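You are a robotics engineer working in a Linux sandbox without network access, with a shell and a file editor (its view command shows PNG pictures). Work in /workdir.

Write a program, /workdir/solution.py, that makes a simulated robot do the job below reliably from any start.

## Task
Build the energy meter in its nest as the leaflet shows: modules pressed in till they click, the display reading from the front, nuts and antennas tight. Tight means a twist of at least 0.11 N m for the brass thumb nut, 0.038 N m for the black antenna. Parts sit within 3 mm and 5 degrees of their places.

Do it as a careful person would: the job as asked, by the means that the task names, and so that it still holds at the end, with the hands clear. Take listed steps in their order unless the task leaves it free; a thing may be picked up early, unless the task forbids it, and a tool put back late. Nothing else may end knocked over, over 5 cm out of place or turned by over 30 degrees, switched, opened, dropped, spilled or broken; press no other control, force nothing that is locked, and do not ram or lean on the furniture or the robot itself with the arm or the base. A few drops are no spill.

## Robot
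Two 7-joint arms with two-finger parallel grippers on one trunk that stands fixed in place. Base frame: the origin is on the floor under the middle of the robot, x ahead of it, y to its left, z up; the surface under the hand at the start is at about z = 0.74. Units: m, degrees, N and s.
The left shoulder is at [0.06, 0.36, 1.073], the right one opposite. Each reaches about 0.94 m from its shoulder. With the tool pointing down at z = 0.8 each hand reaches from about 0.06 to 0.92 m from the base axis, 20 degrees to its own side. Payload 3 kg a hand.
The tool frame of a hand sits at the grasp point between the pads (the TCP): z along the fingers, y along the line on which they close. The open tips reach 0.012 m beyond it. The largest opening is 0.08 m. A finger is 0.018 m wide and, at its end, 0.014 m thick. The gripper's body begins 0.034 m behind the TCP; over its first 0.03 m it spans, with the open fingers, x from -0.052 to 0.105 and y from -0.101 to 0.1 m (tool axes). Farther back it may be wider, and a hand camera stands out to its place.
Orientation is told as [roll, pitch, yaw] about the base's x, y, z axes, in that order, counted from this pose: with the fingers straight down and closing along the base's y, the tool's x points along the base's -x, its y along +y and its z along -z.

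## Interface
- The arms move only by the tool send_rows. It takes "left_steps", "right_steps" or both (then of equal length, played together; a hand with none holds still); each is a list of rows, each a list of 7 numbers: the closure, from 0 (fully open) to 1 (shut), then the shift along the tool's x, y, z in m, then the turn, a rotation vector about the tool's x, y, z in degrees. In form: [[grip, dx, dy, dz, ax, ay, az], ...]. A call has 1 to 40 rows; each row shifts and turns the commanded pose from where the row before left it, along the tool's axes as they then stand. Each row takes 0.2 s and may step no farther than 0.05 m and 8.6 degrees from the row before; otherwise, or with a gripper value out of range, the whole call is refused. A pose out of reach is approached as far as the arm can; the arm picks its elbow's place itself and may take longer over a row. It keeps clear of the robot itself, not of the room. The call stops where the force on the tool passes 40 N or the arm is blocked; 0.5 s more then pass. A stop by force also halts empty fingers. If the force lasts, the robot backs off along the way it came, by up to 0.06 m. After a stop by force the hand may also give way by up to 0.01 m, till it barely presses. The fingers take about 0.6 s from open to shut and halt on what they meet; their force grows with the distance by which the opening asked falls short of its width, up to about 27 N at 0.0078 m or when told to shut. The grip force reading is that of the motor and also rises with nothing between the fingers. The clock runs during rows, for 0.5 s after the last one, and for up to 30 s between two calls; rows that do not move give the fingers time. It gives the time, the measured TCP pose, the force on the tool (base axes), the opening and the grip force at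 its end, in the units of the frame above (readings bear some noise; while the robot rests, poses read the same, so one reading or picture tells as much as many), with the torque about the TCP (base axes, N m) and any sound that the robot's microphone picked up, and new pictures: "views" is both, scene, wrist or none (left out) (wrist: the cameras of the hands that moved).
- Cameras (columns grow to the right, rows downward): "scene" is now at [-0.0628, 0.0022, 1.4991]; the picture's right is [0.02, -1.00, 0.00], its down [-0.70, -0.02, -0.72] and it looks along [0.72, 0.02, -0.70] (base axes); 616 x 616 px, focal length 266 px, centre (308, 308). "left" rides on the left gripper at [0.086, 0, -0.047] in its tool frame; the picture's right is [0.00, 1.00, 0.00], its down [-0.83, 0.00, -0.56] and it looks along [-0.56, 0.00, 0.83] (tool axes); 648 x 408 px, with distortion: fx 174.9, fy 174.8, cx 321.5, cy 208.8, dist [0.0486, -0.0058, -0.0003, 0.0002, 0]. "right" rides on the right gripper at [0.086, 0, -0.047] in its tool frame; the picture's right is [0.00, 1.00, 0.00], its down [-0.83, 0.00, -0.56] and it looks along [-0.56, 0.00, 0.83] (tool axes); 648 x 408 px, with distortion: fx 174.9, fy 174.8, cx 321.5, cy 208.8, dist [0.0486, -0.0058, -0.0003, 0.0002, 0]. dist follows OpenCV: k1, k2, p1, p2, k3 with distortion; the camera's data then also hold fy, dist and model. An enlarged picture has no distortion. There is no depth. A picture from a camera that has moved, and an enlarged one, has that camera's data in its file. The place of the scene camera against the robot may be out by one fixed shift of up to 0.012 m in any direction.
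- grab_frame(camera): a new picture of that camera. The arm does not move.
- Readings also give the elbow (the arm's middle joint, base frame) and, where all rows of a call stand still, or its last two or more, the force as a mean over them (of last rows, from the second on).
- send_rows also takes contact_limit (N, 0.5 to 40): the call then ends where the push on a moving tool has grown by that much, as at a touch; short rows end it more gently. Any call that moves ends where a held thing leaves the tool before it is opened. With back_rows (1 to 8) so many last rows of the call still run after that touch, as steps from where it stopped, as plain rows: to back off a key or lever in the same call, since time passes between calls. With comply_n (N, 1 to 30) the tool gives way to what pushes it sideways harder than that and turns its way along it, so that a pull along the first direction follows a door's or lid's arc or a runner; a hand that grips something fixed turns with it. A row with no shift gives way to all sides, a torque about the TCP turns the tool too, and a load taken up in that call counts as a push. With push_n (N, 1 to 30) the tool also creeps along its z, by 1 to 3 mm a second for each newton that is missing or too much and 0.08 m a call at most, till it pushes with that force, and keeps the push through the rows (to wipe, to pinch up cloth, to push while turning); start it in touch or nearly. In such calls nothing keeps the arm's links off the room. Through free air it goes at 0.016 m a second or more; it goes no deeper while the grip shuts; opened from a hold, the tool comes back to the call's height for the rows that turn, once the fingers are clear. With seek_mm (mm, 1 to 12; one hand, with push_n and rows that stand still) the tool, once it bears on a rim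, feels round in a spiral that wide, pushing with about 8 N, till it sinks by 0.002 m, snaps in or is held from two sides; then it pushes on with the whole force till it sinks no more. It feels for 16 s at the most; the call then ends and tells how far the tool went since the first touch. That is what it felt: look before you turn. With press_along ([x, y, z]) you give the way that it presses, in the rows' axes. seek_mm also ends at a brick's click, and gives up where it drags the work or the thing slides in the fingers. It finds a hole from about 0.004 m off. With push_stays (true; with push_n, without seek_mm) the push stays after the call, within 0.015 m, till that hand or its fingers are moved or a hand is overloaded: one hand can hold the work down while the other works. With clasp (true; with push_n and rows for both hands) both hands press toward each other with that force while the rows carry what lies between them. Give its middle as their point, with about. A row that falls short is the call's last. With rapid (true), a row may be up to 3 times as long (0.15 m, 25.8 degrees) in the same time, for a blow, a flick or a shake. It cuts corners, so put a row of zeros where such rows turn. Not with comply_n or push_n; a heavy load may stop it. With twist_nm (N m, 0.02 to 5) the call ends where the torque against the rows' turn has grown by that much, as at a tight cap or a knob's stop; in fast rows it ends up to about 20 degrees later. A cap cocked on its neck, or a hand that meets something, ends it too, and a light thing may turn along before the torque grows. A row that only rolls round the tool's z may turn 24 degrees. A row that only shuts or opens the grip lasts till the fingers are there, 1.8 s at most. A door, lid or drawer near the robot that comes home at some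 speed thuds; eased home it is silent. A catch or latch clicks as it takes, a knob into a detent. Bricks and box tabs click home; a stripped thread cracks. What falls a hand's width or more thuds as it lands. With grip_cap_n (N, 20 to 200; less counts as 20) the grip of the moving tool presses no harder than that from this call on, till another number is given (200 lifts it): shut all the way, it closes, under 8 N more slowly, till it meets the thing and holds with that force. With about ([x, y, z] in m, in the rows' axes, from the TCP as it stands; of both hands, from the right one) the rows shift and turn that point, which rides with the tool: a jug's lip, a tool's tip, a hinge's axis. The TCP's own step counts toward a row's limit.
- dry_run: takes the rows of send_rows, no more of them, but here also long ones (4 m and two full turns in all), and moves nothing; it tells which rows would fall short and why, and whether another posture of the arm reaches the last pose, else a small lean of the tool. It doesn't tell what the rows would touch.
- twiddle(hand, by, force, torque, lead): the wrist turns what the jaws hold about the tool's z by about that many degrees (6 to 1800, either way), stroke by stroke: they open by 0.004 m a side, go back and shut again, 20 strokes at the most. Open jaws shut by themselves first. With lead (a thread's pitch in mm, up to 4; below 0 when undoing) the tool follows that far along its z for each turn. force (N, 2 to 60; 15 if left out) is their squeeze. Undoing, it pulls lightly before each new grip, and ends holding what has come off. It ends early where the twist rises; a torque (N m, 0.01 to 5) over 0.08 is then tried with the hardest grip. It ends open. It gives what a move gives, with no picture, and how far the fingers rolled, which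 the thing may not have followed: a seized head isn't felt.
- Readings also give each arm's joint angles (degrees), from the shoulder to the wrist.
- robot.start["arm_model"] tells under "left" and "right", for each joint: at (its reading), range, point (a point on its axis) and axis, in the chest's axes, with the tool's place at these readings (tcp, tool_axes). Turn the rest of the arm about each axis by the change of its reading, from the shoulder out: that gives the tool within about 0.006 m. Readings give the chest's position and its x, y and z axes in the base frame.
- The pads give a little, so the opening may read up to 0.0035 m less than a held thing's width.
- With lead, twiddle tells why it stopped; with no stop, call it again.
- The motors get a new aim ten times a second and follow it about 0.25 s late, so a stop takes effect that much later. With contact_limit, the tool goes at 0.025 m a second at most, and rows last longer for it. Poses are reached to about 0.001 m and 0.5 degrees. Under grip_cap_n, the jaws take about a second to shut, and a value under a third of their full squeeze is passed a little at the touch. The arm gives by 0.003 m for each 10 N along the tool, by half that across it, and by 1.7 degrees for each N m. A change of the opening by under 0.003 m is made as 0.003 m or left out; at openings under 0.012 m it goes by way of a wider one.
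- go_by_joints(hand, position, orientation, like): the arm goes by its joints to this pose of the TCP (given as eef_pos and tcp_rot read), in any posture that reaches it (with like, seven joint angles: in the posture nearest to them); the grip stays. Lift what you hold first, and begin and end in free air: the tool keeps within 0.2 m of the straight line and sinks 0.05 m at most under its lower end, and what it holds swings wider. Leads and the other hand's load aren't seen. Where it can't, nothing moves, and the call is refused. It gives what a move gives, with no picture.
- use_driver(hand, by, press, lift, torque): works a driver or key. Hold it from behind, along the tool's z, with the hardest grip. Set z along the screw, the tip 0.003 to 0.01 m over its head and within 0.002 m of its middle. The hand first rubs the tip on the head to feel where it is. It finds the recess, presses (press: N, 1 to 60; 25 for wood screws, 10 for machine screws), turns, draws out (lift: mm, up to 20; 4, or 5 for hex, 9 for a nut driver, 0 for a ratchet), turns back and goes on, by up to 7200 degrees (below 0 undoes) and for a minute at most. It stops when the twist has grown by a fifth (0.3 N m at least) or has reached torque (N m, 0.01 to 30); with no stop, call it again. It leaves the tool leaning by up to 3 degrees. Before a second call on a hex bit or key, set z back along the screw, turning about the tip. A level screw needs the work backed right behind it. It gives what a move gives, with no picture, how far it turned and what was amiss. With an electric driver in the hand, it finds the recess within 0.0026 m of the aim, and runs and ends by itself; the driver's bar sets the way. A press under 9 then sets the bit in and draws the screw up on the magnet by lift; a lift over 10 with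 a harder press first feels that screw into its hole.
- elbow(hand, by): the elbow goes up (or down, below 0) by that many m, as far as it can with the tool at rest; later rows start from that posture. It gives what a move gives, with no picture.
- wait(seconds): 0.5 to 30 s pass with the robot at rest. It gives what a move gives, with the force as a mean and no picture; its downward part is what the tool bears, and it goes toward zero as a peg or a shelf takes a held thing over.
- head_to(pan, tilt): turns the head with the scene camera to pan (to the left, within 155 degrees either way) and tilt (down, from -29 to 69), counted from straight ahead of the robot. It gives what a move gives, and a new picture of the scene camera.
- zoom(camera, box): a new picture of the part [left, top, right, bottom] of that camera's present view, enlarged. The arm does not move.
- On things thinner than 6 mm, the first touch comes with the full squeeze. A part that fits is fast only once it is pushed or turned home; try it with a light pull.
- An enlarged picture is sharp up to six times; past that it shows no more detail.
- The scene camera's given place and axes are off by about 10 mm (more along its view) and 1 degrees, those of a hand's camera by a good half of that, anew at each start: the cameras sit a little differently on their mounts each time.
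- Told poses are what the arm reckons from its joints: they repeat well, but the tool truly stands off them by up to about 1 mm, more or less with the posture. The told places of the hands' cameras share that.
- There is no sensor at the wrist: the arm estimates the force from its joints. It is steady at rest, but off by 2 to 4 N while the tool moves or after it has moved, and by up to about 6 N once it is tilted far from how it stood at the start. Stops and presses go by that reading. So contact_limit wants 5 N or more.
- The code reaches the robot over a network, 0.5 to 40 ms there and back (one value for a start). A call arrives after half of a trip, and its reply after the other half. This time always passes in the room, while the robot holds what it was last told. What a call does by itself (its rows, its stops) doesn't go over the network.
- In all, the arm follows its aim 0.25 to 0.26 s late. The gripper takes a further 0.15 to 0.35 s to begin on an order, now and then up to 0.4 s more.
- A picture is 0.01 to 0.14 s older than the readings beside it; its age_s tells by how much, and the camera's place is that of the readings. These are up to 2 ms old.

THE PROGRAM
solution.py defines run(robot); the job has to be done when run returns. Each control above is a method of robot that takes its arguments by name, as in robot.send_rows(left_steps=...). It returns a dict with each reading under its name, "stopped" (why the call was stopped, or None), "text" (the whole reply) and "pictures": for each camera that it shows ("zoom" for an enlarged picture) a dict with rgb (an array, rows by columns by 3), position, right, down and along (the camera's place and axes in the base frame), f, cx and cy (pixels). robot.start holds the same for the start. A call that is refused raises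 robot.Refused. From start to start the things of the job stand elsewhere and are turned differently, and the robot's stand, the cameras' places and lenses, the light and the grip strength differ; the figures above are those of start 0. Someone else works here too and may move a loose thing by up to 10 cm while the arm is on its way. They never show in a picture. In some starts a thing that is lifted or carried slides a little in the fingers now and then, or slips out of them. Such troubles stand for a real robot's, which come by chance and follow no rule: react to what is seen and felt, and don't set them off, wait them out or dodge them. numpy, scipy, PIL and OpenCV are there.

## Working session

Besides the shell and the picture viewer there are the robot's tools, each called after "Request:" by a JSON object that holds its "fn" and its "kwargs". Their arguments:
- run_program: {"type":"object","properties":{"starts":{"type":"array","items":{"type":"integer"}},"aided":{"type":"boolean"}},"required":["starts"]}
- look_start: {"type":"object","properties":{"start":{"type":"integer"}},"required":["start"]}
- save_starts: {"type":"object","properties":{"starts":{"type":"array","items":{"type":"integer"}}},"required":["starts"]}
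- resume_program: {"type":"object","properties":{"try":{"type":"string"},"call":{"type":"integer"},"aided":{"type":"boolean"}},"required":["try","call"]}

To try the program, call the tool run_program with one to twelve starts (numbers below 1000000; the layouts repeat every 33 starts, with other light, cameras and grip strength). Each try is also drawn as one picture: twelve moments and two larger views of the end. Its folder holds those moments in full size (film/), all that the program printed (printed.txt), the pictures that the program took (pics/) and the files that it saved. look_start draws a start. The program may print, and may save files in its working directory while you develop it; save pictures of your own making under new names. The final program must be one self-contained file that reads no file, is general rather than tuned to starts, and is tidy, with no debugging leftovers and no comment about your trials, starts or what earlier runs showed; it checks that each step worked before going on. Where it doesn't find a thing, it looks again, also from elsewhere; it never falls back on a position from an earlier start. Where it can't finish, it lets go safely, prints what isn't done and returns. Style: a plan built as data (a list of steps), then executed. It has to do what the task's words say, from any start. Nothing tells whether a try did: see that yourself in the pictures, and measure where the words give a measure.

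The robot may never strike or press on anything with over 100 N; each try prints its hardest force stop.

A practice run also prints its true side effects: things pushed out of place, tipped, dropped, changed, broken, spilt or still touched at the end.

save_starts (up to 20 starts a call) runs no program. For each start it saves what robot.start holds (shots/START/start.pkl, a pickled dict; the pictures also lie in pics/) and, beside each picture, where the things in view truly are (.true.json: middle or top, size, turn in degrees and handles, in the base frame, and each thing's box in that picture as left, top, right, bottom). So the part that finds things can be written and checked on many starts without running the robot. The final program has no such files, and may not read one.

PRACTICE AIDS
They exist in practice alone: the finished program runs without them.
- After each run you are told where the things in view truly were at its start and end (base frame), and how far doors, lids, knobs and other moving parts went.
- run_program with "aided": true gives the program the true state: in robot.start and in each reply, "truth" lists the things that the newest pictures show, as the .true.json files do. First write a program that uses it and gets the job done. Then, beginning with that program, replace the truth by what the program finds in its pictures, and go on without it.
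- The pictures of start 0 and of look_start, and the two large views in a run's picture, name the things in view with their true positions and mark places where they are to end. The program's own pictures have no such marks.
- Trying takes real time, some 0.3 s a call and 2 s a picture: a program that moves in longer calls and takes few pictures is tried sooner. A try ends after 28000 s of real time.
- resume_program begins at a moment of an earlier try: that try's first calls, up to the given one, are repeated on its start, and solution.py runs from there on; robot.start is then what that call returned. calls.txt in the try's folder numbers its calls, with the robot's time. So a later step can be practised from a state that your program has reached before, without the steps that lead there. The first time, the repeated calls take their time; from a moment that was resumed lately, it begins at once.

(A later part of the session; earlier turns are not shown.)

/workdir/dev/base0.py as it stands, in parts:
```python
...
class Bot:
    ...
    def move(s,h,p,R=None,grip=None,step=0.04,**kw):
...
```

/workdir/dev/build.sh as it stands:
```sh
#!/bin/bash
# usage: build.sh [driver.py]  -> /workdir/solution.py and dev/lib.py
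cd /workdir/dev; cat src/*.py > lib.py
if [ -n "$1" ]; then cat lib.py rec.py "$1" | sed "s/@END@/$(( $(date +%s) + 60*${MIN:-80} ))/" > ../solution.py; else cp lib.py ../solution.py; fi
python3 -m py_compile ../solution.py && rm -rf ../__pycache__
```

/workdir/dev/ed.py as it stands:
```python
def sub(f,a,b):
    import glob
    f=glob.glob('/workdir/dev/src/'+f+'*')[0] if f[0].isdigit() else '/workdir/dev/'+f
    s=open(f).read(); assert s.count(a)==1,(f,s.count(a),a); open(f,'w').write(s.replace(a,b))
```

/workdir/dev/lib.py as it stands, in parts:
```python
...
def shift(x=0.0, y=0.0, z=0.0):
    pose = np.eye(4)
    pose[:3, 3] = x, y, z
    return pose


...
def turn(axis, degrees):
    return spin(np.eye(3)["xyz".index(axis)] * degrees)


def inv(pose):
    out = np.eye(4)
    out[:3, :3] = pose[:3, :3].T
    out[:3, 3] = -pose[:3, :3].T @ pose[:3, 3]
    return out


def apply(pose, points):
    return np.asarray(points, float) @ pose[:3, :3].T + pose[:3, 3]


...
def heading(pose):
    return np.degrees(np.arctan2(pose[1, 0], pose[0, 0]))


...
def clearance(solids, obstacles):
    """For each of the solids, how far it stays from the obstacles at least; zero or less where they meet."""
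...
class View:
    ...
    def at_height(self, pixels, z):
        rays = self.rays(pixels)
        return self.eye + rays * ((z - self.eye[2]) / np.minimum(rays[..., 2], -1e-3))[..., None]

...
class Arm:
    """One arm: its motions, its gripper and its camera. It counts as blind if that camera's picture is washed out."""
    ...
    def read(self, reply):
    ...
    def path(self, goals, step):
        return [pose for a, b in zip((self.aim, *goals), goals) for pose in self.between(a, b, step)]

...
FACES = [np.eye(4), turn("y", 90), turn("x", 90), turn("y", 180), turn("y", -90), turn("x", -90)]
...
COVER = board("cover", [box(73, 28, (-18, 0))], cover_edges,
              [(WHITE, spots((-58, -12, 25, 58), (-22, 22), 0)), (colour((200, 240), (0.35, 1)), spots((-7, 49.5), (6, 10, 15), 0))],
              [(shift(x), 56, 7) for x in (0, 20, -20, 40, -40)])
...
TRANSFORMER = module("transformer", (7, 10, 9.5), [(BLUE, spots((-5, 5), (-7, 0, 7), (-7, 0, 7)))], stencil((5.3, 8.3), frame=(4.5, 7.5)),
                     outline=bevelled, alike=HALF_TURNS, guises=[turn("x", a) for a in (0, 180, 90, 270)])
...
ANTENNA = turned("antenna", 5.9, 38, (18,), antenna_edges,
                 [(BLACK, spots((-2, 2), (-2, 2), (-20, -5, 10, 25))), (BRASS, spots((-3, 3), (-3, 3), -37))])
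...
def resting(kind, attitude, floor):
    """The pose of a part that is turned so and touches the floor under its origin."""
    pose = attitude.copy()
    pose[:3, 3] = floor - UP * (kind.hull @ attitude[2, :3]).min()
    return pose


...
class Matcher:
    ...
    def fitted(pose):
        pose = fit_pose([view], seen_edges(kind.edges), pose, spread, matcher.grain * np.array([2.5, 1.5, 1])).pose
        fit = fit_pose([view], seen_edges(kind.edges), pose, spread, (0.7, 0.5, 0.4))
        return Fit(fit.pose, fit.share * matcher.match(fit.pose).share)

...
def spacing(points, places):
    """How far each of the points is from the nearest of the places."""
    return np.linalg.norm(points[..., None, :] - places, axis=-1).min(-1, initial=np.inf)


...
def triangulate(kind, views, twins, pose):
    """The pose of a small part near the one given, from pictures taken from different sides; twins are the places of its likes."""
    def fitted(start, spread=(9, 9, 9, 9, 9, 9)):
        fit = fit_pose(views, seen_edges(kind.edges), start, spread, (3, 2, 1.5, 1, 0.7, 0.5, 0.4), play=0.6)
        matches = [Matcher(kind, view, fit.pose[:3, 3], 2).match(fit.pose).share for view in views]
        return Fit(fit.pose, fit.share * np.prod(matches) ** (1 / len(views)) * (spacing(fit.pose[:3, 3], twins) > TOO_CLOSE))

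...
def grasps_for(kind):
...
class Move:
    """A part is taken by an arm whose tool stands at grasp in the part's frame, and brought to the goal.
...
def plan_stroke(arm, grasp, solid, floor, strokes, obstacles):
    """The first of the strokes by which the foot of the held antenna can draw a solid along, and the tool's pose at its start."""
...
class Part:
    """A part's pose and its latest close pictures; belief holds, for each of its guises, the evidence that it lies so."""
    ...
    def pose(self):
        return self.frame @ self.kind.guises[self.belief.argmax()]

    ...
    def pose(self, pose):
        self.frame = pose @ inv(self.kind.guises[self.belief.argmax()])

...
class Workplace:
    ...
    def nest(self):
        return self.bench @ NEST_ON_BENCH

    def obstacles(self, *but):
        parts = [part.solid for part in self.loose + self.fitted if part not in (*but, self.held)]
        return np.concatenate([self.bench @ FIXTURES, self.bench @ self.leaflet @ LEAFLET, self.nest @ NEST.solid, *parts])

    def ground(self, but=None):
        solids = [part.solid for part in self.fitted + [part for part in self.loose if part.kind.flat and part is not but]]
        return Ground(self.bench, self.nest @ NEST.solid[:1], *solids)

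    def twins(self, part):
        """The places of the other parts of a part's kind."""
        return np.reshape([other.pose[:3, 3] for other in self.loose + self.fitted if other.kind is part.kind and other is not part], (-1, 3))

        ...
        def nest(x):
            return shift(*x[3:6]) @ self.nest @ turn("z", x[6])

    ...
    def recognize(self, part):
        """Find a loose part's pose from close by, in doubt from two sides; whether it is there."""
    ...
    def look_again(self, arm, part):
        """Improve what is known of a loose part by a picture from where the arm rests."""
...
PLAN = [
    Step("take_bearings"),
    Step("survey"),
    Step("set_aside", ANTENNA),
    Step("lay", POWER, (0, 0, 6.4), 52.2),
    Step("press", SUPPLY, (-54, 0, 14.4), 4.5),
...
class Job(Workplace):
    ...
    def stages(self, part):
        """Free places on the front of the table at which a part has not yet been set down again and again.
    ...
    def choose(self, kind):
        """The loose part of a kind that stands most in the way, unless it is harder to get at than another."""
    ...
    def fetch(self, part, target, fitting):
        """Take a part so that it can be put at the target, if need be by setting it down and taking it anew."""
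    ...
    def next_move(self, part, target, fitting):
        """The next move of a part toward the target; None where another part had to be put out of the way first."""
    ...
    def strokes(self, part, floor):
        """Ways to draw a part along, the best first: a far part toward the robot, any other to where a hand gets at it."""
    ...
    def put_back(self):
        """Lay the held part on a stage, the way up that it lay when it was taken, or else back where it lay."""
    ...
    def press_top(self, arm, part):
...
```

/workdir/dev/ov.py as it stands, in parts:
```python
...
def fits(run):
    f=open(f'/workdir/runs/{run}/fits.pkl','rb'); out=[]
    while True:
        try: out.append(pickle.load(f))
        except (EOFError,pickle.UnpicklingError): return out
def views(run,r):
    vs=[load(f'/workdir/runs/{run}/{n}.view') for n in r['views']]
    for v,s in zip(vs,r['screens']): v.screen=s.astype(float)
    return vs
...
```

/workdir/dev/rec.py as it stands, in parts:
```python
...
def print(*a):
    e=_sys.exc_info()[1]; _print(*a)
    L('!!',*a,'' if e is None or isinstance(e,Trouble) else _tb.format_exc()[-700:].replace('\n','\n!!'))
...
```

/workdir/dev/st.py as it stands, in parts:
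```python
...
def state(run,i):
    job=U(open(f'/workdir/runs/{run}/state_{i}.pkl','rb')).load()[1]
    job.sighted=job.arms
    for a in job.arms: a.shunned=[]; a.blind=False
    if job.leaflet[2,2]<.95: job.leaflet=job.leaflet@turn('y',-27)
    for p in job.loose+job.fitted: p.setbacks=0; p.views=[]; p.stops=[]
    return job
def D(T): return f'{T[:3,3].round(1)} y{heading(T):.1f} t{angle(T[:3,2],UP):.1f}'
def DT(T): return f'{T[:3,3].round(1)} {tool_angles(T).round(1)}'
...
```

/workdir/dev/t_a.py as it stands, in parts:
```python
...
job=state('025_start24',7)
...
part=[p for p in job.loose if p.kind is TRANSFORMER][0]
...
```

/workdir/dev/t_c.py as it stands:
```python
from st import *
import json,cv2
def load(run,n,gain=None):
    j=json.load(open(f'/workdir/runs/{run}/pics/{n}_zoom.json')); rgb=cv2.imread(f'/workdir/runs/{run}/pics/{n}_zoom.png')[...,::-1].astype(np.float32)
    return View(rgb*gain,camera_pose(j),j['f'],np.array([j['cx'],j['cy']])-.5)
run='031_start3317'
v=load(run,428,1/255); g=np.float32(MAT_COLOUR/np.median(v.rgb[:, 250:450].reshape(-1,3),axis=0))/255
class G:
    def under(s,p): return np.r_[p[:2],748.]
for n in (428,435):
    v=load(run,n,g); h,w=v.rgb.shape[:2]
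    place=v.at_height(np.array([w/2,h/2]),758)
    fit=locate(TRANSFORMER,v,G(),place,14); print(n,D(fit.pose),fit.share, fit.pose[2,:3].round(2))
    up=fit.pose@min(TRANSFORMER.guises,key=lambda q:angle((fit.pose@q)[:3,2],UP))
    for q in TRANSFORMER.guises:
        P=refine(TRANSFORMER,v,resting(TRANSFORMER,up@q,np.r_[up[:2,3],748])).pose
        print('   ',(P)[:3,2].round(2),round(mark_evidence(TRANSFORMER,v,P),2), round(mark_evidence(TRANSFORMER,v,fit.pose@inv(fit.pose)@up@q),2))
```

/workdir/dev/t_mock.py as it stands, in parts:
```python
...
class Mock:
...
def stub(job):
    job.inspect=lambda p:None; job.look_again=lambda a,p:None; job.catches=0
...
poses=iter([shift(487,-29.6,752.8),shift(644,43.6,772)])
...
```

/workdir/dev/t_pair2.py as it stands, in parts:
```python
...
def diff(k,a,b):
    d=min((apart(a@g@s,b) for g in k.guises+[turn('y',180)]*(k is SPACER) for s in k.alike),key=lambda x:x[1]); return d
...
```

```bash
cd /workdir/dev; cat > e1.py <<'EOF'
from ed import sub
sub('60','(clearance(tools[:, None] @ rod, obstacles[1:2]) > -1.5)','(clearance(shift(z=1.5) @ tools[:, None] @ rod, obstacles[1:2]) > 0)')
sub('70','np.diff(np.sort(self.belief))[-1] > 0.3','np.diff(np.sort(self.belief))[-1] > (0.3 if self.kind.round else 0.9)')
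EOF
./p e1.py; ./build.sh
cat >> t_a.py <<'EOF'
for at in ((187,-341),(215,-300),(230,300),(160,-335),(-60,-130)):
  part.pose=resting(TRANSFORMER,turn('z',-19)@FACES[1],job.ground().under(apply(job.bench,(*at,0))))
  floor=job.ground().under(part.pose[:3,3]); t=time.time(); s=job.strokes(part,floor)
  job.held=rod
  mm=Move(job.arms[at[1]<0],grasps_for(ANTENNA).poses[0],11.8,None,True,0)
  try: st,start=plan_stroke(mm.arm,mm.grasp,part.solid,floor,s,job.obstacles(part)); print(at,st,DT(start),time.time()-t)
  except Trouble as e: print(at,e,time.time()-t)
  job.held=None
EOF
cat >> t_c.py <<'EOF'
vs=[load(run,n,g) for n in (464,468)]
place=np.mean([v.at_height(np.array(v.rgb.shape[1::-1])/2,776) for v in vs],axis=0)
import time
tw=np.empty((0,3))
for k in range(3):
    t=time.time(); f=triangulate(TRANSFORMER,vs,tw,shift(*place)@turn('z',-90)); print(D(f.pose),f.share,round(time.time()-t,1)); tw=np.vstack([tw,f.pose[:3,3]])
EOF
(timeout 200 ./p t_a.py > /tmp/a.txt 2>&1 &) ; timeout 100 ./p t_c.py | tail -3;  sleep 8; tail -n 8 /tmp/a.txt; cat t_mock.py | head -70
```

```text
[643.3  36.9 775.1] y92.2 t5.1 0.25029484950674386 2.7
[644.2  14.  776. ] y-90.1 t0.0 0.20411234294265662 2.5
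[646.1  33.  783.5] y111.0 t100.4 0.13310031899147426 2.7
"""runs steps offline against a kinematic stand-in, with the pictures stubbed; catches slips of the pen"""
import sys,time,traceback
from st import *
import dv,ov
cv2.setNumThreads(1)
class Mock:
    class Refused(Exception): pass
    def __init__(s,job):
        s.job=job; s.pose={a.name:a.pose.copy() for a in job.arms}; s.gap={a.name:a.gap for a in job.arms}; s.base=job.arms[0].reply; s.width=18; s.n=0; s.rolled=0; s.fail=0
        for a in job.arms: a.robot=s
    def reply(s,**k):
        r=dict(s.base); r.update(stopped=None,text='',heard='snap')
        for n,p in s.pose.items():
            r[n+'_eef_pos']=p[:3,3]/1000; r[n+'_tcp_rot']=Rotation.from_matrix(p[:3,:3]@DOWN[:3,:3]).as_euler('xyz',degrees=True)
            r[n+'_finger_gap']=s.gap[n]/1000; r[n+'_contact_force']=[0,0,0]; r[n+'_joint angles']=[0,0,0,100,0,50,0]
        r.update(k); return r
    def send_rows(s,**k):
        n='left' if 'left_steps' in k else 'right'
        if s.fail and 'contact_limit' not in k and s.job.held and len(k[n+'_steps'])>6: return s.reply(stopped='force')
        for g,*r in k[n+'_steps']:
            s.pose[n]=s.pose[n]@shift(*np.array(r[:3])*1000)@spin(r[3:]); s.gap[n]=max(80*(1-g),s.width-1 if g==1 else 0)
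        print('   rows',n,DT(s.pose[n]),'gap %.0f'%s.gap[n],{a:b for a,b in k.items() if 'steps' not in a}); return s.reply()
    def wait(s,**k): return s.reply()
    def dry_run(s,**k): return s.reply()
    def twiddle(s,hand,by,**k):
        s.rolled+=by; s.gap[hand]=s.width+8; print('   twiddle',by); return s.reply(**{'fingers rolled':by,'stopped':'torque' if s.rolled>1500 else None})
def stub(job):
    job.inspect=lambda p:None; job.look_again=lambda a,p:None; job.catches=0
# a nut on its stud
job=state('029_start4',18); m=Mock(job); stub(job); step=PLAN[18]
nut=job.choose(NUT); nut.pose=job.nest@shift(*step.at)@shift(.5,.3,5.3)
print('NUT',job.carry_out(step),nut in job.fitted)
# what can't be put back
job=state('029_start4',18); m=Mock(job); stub(job); job.check_hold=lambda:0
job.fetch(job.choose(NUT),job.nest@shift(*step.at),True); print(job.move.begun); m.fail=1; job.withdraw(); print('held',job.held)
# boards on the studs
for run,i,n in (('029_start2',3,149),('029_start0',12,1081),('029_start0',3,185),('029_start32',3,133)):
    job=state(run,i); step=PLAN[i]; job.loose=[p for p in job.loose if p.kind is not step.kind]
    v=ov.views(run,[r for r in ov.fits(run) if r['n']==n][0])[0]
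    job.regard=lambda part,place,slant: part.views.append(v)
    print(run,job.slid_home(step),job.missing(step.kind),[D(p.pose) for p in job.loose if p.kind is step.kind])
    for p in job.loose:
        if p.kind is step.kind: job.attempt=1; mv=job.next_move(p,job.nest@shift(*step.at),True); print('  ',mv.arm.name,mv.cost,mv.last,DT(p.pose@mv.grasp))
# the search
job=state('029_start0',4); job.loose=[p for p in job.loose if p.kind is not SUPPLY]; job.attempt=1
v=ov.views('029_start0',[r for r in ov.fits('029_start0') if r['n']==253][0])[0]; job.lookouts=lambda place:[v]
poses=iter([shift(487,-29.6,752.8),shift(644,43.6,772)])
def rec(part): print('  cand',D(part.pose)); part.pose=next(poses); return True
job.recognize=rec; job.search(SUPPLY); print([D(p.pose) for p in job.loose if p.kind is SUPPLY])
```

```bash
cd /workdir/dev; sleep 5; tail -n 8 /tmp/a.txt; (timeout 150 ./p t_mock.py 2>&1 | grep -v '^   rows' | tail -25) ; cat t_feas.py | head -50; cat t_stage.py | head -30
```

```text
 [ -4.86 -27.57   0.  ]]
[25.  43.3  0. ] [ 828.4 -303.2  815. ] [-75. -10.   0.] 0.4959855079650879
(np.float64(6.507184939794822), False, '[ 866.3 -252.4  759.5] [-109.   24.   -0.]') 6.6827051639556885
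(187, -341) [-32.89  11.97  -0.  ] [ 877.2 -285.4  803.1] [105.  30.  20.] 0.2529876232147217
(215, -300) [-54.56 -31.5   -0.  ] [ 899.7 -235.   805.8] [90. 10. 30.] 0.20088744163513184
(230, 300) [-64.09  36.99  -0.  ] [914.7 336.  805.8] [-90. -10. -30.] 0.18526959419250488
(160, -335) [14.   24.25  0.  ] [ 831.2 -294.2  811.9] [-60. -20.   0.] 2.3138327598571777
(-60, -130) [-26.31   9.58   0.  ] [653.4 -96.9 824.1] [-15.   0.   0.] 13.995644569396973
   twiddle 900
   twiddle 900
   twiddle 300
NUT True True
False
withdraw: the left arm was stopped: force
withdraw: the left arm was stopped: force
held None
029_start2 False 0 ['[700.3  -9.6 816.2] y-89.8 t0.3']
   left 1.210242615850317 True [700.2   5.4 824. ] [-89.8   0.1  -0.2]
029_start0 False 0 ['[650.1 -11.  815.2] y-90.0 t0.1']
   right 1.0001226676870163 True [650.1   4.  823. ] [90.  -0.1  0. ]
029_start0 True 0 []
029_start32 False 1 []
  cand [640.7  45.1 774.8] y89.5 t0.0
['[487.  -29.6 752.8] y0.0 t0.0']
import sys,time
from st import *
cv2.setNumThreads(1)
rng=np.random.default_rng(int(sys.argv[1])); N=int(sys.argv[2])
job=state('025_start27',3); rods=[p for p in job.loose if p.kind is ANTENNA]; B0=job.bench
class Did(Exception): pass
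def did(w):
    def f(*a): raise Did(w)
    return f
job.put_aside=did('aside'); job.attempt=2
def fetch(rod,target,f): job.move=Move(job.arms[1],grasps_for(ANTENNA).poses[0],12,target,True,1); job.held=rod
def travel(arm,goal): raise Did('rake' if list(routes(arm,goal,np.concatenate([HAND,fingers(12),inv(job.move.grasp)@ANTENNA.solid]),job.obstacles(),0)) else 'noroute')
job.fetch=fetch; job.travel=travel; job.check_hold=lambda:0; job.arms[1].settle=lambda:0; job.choose=lambda k:rods[0]
job.arms[1].aim=tool_pose((450,-200,900))
zones={'bin':lambda:(rng.uniform(-140,200),rng.uniform(-371,-358)),'strip':lambda:(rng.uniform(148,162),rng.uniform(-220,120)),'corr':lambda:(rng.uniform(145,270),rng.uniform(-360,-215))}
res={}
for i in range(N):
    job.held=None
    job.bench=shift(rng.choice([645,695]),rng.choice([-60,-10,40,90,140]),740); job.leaflet=shift(176,rng.uniform(-10,45),0)
    z=rng.choice(list(zones)); kind=(TRANSFORMER,TRANSFORMER,SPACER)[rng.integers(3)]
    rest=FACES[rng.choice([1,1,1,4,2,0,3])] if kind is TRANSFORMER else FACES[rng.choice([0,0,0,1])]
    job.loose=[]; g=job.ground(); p=apply(job.bench,(*zones[z](),0))
    pose=resting(kind,turn('z',rng.uniform(0,360))@rest,g.under(p))
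    if clearance((raised(pose,0.3)@kind.solid)[None],job.obstacles())[0]<0: continue
    part=Part(kind,pose); job.loose=[part]; t=time.time()
    step=[s for s in PLAN if s.kind is kind][0]
    try: m=job.next_move(part,job.nest@shift(*step.at),True); r='rough' if m.rough else 'ok' if m.cost<7 else 'dear'
    except Did as e: r=str(e)
    except Trouble as e: r='FAIL'
    res.setdefault((z,kind.name),{}).setdefault(r,0); res[z,kind.name][r]+=1
    if r in('FAIL','noroute'): print(r,z,kind.name,job.bench[:2,3],'leaflet %.0f'%job.leaflet[1,3],D(inv(job.bench)@pose),'%.0fs'%(time.time()-t),flush=True)
for k in sorted(res): print(str(k[0]),k[1],res[k])
import sys,time,glob,os
from st import *
cv2.setNumThreads(1)
rng=np.random.default_rng(1)
class Did(Exception): pass
def did(*a): raise Did()
def mk(w):
    def stages(self, part):
        places = apply(self.bench, STAGES)
        room = free_room(places, self.obstacles(part)[2:])
        cost = np.linalg.norm(places - part.pose[:3, 3], axis=1) - 4 * room + 1000 * np.maximum(self.strain_over(places) - 0.8, 0) + w*np.maximum(150-(STAGES[:,0]-TABLE_EDGE),0)
        free = (room > part.kind.radius + (5 if part.kind.flat else 25)) & (STAGES[:, 0] - part.kind.radius > TABLE_EDGE)
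        return [places[i] for i in np.argsort(cost) if free[i]]
    return stages
res={}
for d in sorted(glob.glob('/workdir/runs/030*'))[int(sys.argv[1])::2]:
    run=os.path.basename(d)
    for i in (5,7,8):
        if not os.path.exists(d+f'/state_{i}.pkl'): continue
        job=state(run,i); job.put_aside=did; job.rake=did; step=PLAN[i]
        parts=[p for p in job.loose if p.kind is step.kind]
        if not parts: continue
        part=parts[0]; rest=FACES[rng.choice([1,4,2,3])] if step.kind is TRANSFORMER else FACES[1]
        part.pose=resting(part.kind,turn('z',rng.uniform(0,360))@rest,job.ground().under(part.pose[:3,3]))
        out=[]
        for w in (0,3,6):
            Job.stages=mk(w); t=time.time()
            try:
                m=job.next_move(part,job.nest@shift(*step.at),True); b=apply(inv(job.bench),m.goal[:3,3])
                out.append(f'{b[0]:.0f},{b[1]:.0f} {m.arm.name[0]} {"R" if m.rough else ""}{m.cost:.1f}'); res.setdefault(w,[]).append((b[0],m.cost))
```

```bash
cd /workdir/dev; cat > t_reg.py <<'EOF'
import sys,time,glob,os
from st import *
cv2.setNumThreads(1)
class Did(Exception): pass
def did(*a): raise Did()
t0=time.time()
for d in sorted(glob.glob('/workdir/runs/030*')+glob.glob('/workdir/runs/025*')):
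    run=os.path.basename(d); out=[]
    for i in (3,12,15):
        if not os.path.exists(d+f'/state_{i}.pkl'): continue
        job=state(run,i); job.put_aside=did; job.rake=did; step=PLAN[i]
        parts=[p for p in job.loose if p.kind is step.kind]
        if not parts: continue
        part=parts[0]
        # as if it had to be staged
        st=job.stages(part)
        try:
            m=job.next_move(part,job.nest@shift(*step.at),True); b=apply(inv(job.bench),m.goal[:3,3])
            job.held,job.move=part,m; got=[]; job.set_down=got.append; job.put_back(); pb=inv(job.bench)@got[0]
            out.append(f'{step.kind.name[:5]} n{len(st)} {b[0]:.0f},{b[1]:.0f} {m.cost:.1f} back {pb[0,3]:.0f},{pb[1,3]:.0f},y{heading(pb):.0f}')
        except (Did,Trouble) as e: out.append(f'{step.kind.name[:5]} {type(e).__name__}')
    print(run,' | '.join(out),flush=True)
print(time.time()-t0)
EOF
(timeout 100 ./p t_feas.py 5 70 > /tmp/f.txt 2>&1 &); timeout 100 ./p t_reg.py; sleep 45; cat /tmp/f.txt
```

```text
025_start20 power Trouble | logic Trouble | cover n15 0,15 1.7 back -205,60,y143
025_start21 power n7 0,-0 1.4 back 88,231,y-89 | logic n10 0,-0 1.9 back -265,-60,y31 | cover n18 0,15 1.4 back -205,60,y146
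025_start22 power n1 0,0 1.9 back 92,232,y-89 | logic n4 0,0 2.3 back -205,180,y-110 | cover n14 0,15 1.4 back -205,-0,y-56
025_start23 power Trouble | logic n11 0,0 1.7 back 3,233,y-90 | cover n15 0,15 1.3 back -205,-0,y-71
025_start24 power n6 -205,120 4.8 back -205,120,y108 | logic n4 0,0 2.1 back -205,120,y61 | cover n15 0,15 1.7 back -265,-60,y-101
025_start25 power n0 -0,0 2.0 back 94,230,y-89 | logic Trouble | cover n15 -0,15 2.0 back -265,-240,y142
025_start26 power Trouble | logic n4 0,0 1.1 back 2,230,y-90 | cover n16 0,15 1.1 back -205,-0,y-52
025_start27 
025_start28 power n6 0,-0 1.5 back 91,257,y90 | logic n8 0,-0 1.0 back -1,229,y-91 | cover n17 -265,60 3.0 back -265,60,y147
025_start29 power n1 0,0 1.3 back 88,231,y-91 | logic n8 0,0 2.1 back -265,-180,y128 | cover n18 0,15 1.3 back -205,60,y-83
025_start30 power n4 0,0 1.3 back 88,230,y-91 | logic n6 0,0 1.8 back -265,-120,y-89 | cover n17 -205,60 3.1 back -205,60,y-175
025_start31 
030_start0 power n1 0,0 2.1 back -265,120,y-121 | logic n5 0,0 1.8 back -265,120,y34 | cover n16 0,15 1.5 back -205,60,y150
030_start2 power n0 -0,0 2.1 back 97,234,y-91 | logic n7 -0,0 1.9 back -265,-180,y-32 | cover n18 -0,15 1.1 back -205,60,y136
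030_start4 power n5 -0,0 1.5 back -265,-120,y0 | logic n6 -0,0 2.1 back -265,-120,y30 | cover n16 -0,15 1.2 back -205,-0,y-111
030_start41 power n7 0,-0 1.3 back 84,230,y-89 | logic n7 0,-0 1.3 back -265,-60,y-55 | cover n14 0,15 1.4 back -205,60,y-91
030_start43 power n1 -0,-0 2.2 back -265,-120,y-91 | logic n1 -0,-0 1.0 back -265,-120,y-86 | cover n16 0,15 1.1 back -205,60,y-56
030_start44 power n0 -0,-0 2.3 back 82,204,y85 | logic n8 -0,-0 1.1 back -173,32,y-87 | cover n16 0,15 1.4 back -205,120,y-111
030_start45 power n3 -0,0 2.0 back -265,-60,y-87 | logic n8 -0,0 2.4 back -265,-60,y129 | cover n18 0,15 1.0 back -205,120,y4
030_start46 power n1 0,0 2.1 back -265,-120,y-155 | logic n9 0,0 2.4 back -205,240,y96 | cover n18 0,15 1.1 back -205,60,y31
030_start47 power n0 0,0 1.7 back 34,276,y-129
030_start48 power n1 0,0 2.1 back 97,233,y-90 | logic n8 0,0 1.3 back -205,-120,y-100 | cover n18 0,15 1.9 back -205,60,y129
030_start65 power n3 -265,180 4.7 back -265,180,y-48 | logic n12 0,0 1.8 back -205,60,y-123 | cover n16 0,15 1.9 back -205,120,y15
030_start73 power n0 0,0 1.2 back 35,245,y92 | logic n5 0,0 2.0 back -205,-180,y-54 | cover n18 0,15 1.9 back -205,0,y107
2.1676201820373535
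```

```bash
cd /workdir/dev; cat p; mkdir -p /tmp/old; cat src_031/*.py > /tmp/old/lib.py; cp st.py t_reg.py /tmp/old/; (cd /tmp/old; timeout 60 python3 t_reg.py | grep -E 'Trouble|Did'); sleep 20; cat /tmp/f.txt; cat smoke.py | head -30
```

```text
#!/bin/bash
cd /workdir/dev; PYTHONPATH=$PYTHONPATH:/workdir/dev exec python3 "$@"
025_start20 power Trouble | logic Trouble | cover n15 0,15 1.7 back -205,60,y143
025_start23 power Trouble | logic n11 0,0 1.7 back 3,233,y-90 | cover n15 0,15 1.3 back -205,-0,y-71
025_start25 power n0 -0,0 2.0 back 94,230,y-89 | logic Trouble | cover n15 -0,15 2.0 back -205,-120,y-158
025_start26 power Trouble | logic n4 0,0 1.1 back 2,230,y-90 | cover n16 0,15 1.1 back -205,-0,y-52
# replays the recorded replies of a run against solution.py as far as the calls go alike (crash test only)
import pickle,runpy,os,sys,glob,numpy as np
os.makedirs('/tmp/smoke',exist_ok=True); os.chdir('/tmp/smoke')
st=pickle.load(open('/workdir/shots/0/start.pkl','rb'))
class R:
    start=st
    class Refused(Exception): pass
    def __getattr__(s,n):
        def f(**k): raise s.Refused('smoke '+n)
        return f
runpy.run_path('/workdir/solution.py')['run'](R())
print(open('log.txt').read()[-1500:] if os.path.exists('log.txt') else '')
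```

```bash
cd /workdir/runs; for d in 031_*; do echo "== $d $(tail -1 $d/calls.txt | cut -c1-40)"; cut -c1-110 $d/printed.txt | uniq -c | head -8; done | grep -v 'The meter is built' | head -90; cat /tmp/f.txt; cd ../dev; ./p smoke.py | tail -4 | cut -c1-150
```

```text
== 031_start3317 1181 1827.2 s elbow
      1 press transformer: the right arm was stopped: stopped in row 35 (right hand): the held thing left the tool; th
      2 press transformer: the transformer does not click
      1 press transformer: no hand gets at the transformer where it was
      1 press transformer: the right arm was stopped: stopped in row 15 (right hand): the force on the tool passed its
      2 press transformer: the transformer has been moved
      7 press transformer: no hand gets at the transformer where it was
      1 Not done: press transformer, lay spacer, lay spacer, lay spacer, lay spacer, lay logic board, press display, p
== 031_start3318 1006 2366.1 s send_rows
      1 lay spacer: the spacer is not where it was seen
== 031_start3319 1031 2415.7 s send_rows
      1 press transformer: the fingers missed the transformer
      1 press display: the display has been moved
== 031_start3320 1351 2785.1 s send_rows
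      1 press transformer: the transformer has been moved
      1 press transformer: no hand gets at the transformer where it was
      1 lay spacer: the spacer is not where it was seen
      1 press radio module: the right arm was stopped: stopped in row 11 (right hand): the held thing left the tool; t
      1 lay cover: the right arm was stopped: stopped in row 11 (right hand): the held thing left the tool; the comman
      1 screw thumb nut: the right arm was stopped: stopped in row 21 (right hand): the held thing left the tool; the 
== 031_start3321 1258 2702.3 s send_rows
      1 lay spacer: the spacer is not where it was seen
      1 lay spacer: the spacer sits askew in the fingers
      1 lay spacer: the left arm was stopped: stopped in row 12 (left hand): the held thing left the tool; the command
      1 lay cover: the left arm was stopped: stopped in row 10 (left hand): the held thing left the tool; the commande
      1 lay cover: the right arm was stopped: stopped in row 8 (right hand): the held thing left the tool; the command
== 031_start3322 981 2342.6 s elbow
      1 press transformer: the transformer has been moved
      1 lay spacer: the spacer is not where it was seen
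== 031_start3323 981 2272.6 s send_rows
== 031_start3324 1158 1769.2 s send_rows
      1 press transformer: the fingers do not get down to the transformer
     11 press transformer: no hand gets at the transformer where it was
      1 press transformer: the antenna sits askew in the fingers
      2 press transformer: no hand gets at the transformer where it was
      1 Not done: press transformer, lay spacer, lay spacer, lay spacer, lay spacer, lay logic board, press display, p
== 031_start3325 3715 4910.3 s elbow
      1 lay spacer: the antenna does not get behind the part
      1 lay spacer: no hand gets at the spacer where it was
     14 lay logic board: the logic board does not come to lie right
      1 Not done: lay logic board, press display, press radio module, lay cover, screw thumb nut, screw thumb nut, scr
== 031_start3326 1208 2673.6 s elbow
      1 lay spacer: the left arm was stopped: stopped in row 11 (left hand): the held thing left the tool; the command
== 031_start3328 1107 2483.9 s send_rows
      1 press supply module: the supply module is not where it was seen
      1 lay spacer: the spacer is not where it was seen
== 031_start3331 1363 2861.5 s send_rows
      1 press transformer: the fingers do not get down to the transformer
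      1 press transformer: no hand gets at the transformer where it was
      1 lay spacer: the spacer is not where it was seen
      2 lay spacer: the fingers do not get down to the spacer
take bearings: smoke wait
take bearings: smoke wait
Not done: take bearings, survey, set aside antenna, lay power board, press supply module, press transformer, press transformer, press transformer, lay
```

```bash
cd /workdir/dev; python3 - <<'EOF'
s=open('t_mock.py').read()
head=s[:s.index('# a nut on its stud')]
open('t_mock2.py','w').write(head+'''
job=state('030_start4',6); m=Mock(job); stub(job); step=PLAN[6]; job.check_hold=lambda:0; m.width=20
part=job.choose(TRANSFORMER); part.pose=resting(TRANSFORMER,turn('z',20)@FACES[3],job.ground().under(part.pose[:3,3]))
grip=Arm.grip
def g(self,gap,**k):
    m.width=job.want; return grip(self,gap,**k)
Arm.grip=g
take=job.take
def tk(p,mv): job.want=mv.width; take(p,mv)
job.take=tk
job.fetch(part,job.nest@shift(*step.at),True); print('STOPS',[apply(inv(job.bench),s).round(0) for s in part.stops])
a=job.stages(part); part.stops=part.stops[:1]*5; b=job.stages(part); print('STAGES',len(a),len(b))
part.belief[:]=[0,2,0,0]; P=part.pose.copy(); job.move.arm.clicked=False; job.move.arm.push=lambda *a,**k:0; job.move.arm.feel=lambda *a,**k:0; job.move.arm.go=lambda *a,**k:0
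try: job.press_top(job.move.arm,part)
except Trouble as e: print('TROUBLE',e,part.belief,np.allclose(P,part.pose),part.sure)
print('TWINS',job.twins(part), spacing(P[:3,3],job.twins(part)), spacing(P[:3,3],job.twins(Part(COVER,P))), spacing(P[:3,3],job.twins([p for p in job.loose if p.kind is COVER][0])))
# recognize on recorded pictures
for run in ('030_start4',):
    print([ (r['n'],r.get('kind')) for r in ov.fits(run)][:12])
''')
EOF
timeout 100 ./p t_mock2.py 2>&1 | grep -v '^   rows' | tail; diff -r src_031 src | grep -c '^>'; awk 'length>150' lib.py | wc -l; cat /tmp/f.txt
```

```text
STOPS [array([-205., -180.,   10.]), array([-205., -180.,   10.]), array([-205., -180.,   10.])]
STAGES 20 19
TROUBLE the transformer does not click [0. 0. 0. 0.] True False
TWINS [[ 871.21 -160.25  746.77]
 [ 645.26  112.37  772.67]] 288.8219351387152 247.06259535519138 inf
[(9, None), (17, None), (24, 'NEST'), (28, 'NEST'), (32, 'NEST'), (36, 'NEST'), (43, 'NEST'), (47, 'NEST'), (51, 'NEST'), (60, 'POWER'), (60, 'LOGIC'), (60, 'COVER')]
74
0
bin spacer {'ok': 4, 'rough': 2}
bin transformer {'rough': 5, 'ok': 3}
corr spacer {'ok': 4, 'rough': 3, 'rake': 1}
corr transformer {'rough': 5, 'ok': 6, 'rake': 4}
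strip spacer {'ok': 13, 'rough': 1}
strip transformer {'ok': 12, 'rough': 4}
```

```bash
cd /workdir/dev; cat > t_d.py <<'EOF'
from st import *
import ov
run='030_start4'
job=state(run,5); job.attempt=0
recs=[r for r in ov.fits(run) if r.get('kind')=='TRANSFORMER'][:6]
print([(r['n'],r.get('what')) for r in recs], list(recs[0]))
for r in recs:
    v=ov.views(run,r)[0]
    if v.tool is None: continue
    place=v.at_height(np.array(v.rgb.shape[1::-1])/2,750)
    part=min([p for p in job.loose if p.kind is TRANSFORMER],key=lambda p:np.linalg.norm(p.pose[:3,3]-place))
    if np.linalg.norm(part.pose[:3,3]-place)>20: continue
    job.regard=lambda part,place,slant: part.views.append(v)
    part.views=[]; print(r['n'],job.recognize(part),D(part.pose),part.belief,part.sure)
    job.close_up=lambda a,p:v; job.look_again(None,part); print('  again',D(part.pose),part.belief)
    job.fitted.append(Part(TRANSFORMER,part.pose)); part.views=[]; print('  twin',job.recognize(part),D(part.pose)); job.fitted.pop()
    break
EOF
timeout 100 ./p t_d.py; ./build.sh; cmp lib.py ../solution.py && cp lib.py clean_032.py && rm -rf src_032 && cp -r src src_032
```

```text
[(60, None), (60, None), (60, None), (175, None), (180, None), (187, None)] ['tag', 'kind', 'views', 'pose', 'n', 'screens', 'bench', 'share']
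175 True [611.9 -88.4 754.8] y62.4 t90.0 [-0.25  0.    0.25  0.25] False
  again [611.9 -88.4 754.8] y64.7 t90.0 [-0.51  0.    0.25  0.25]
  twin True [597.6 -87.4 773.4] y-114.4 t110.3
```

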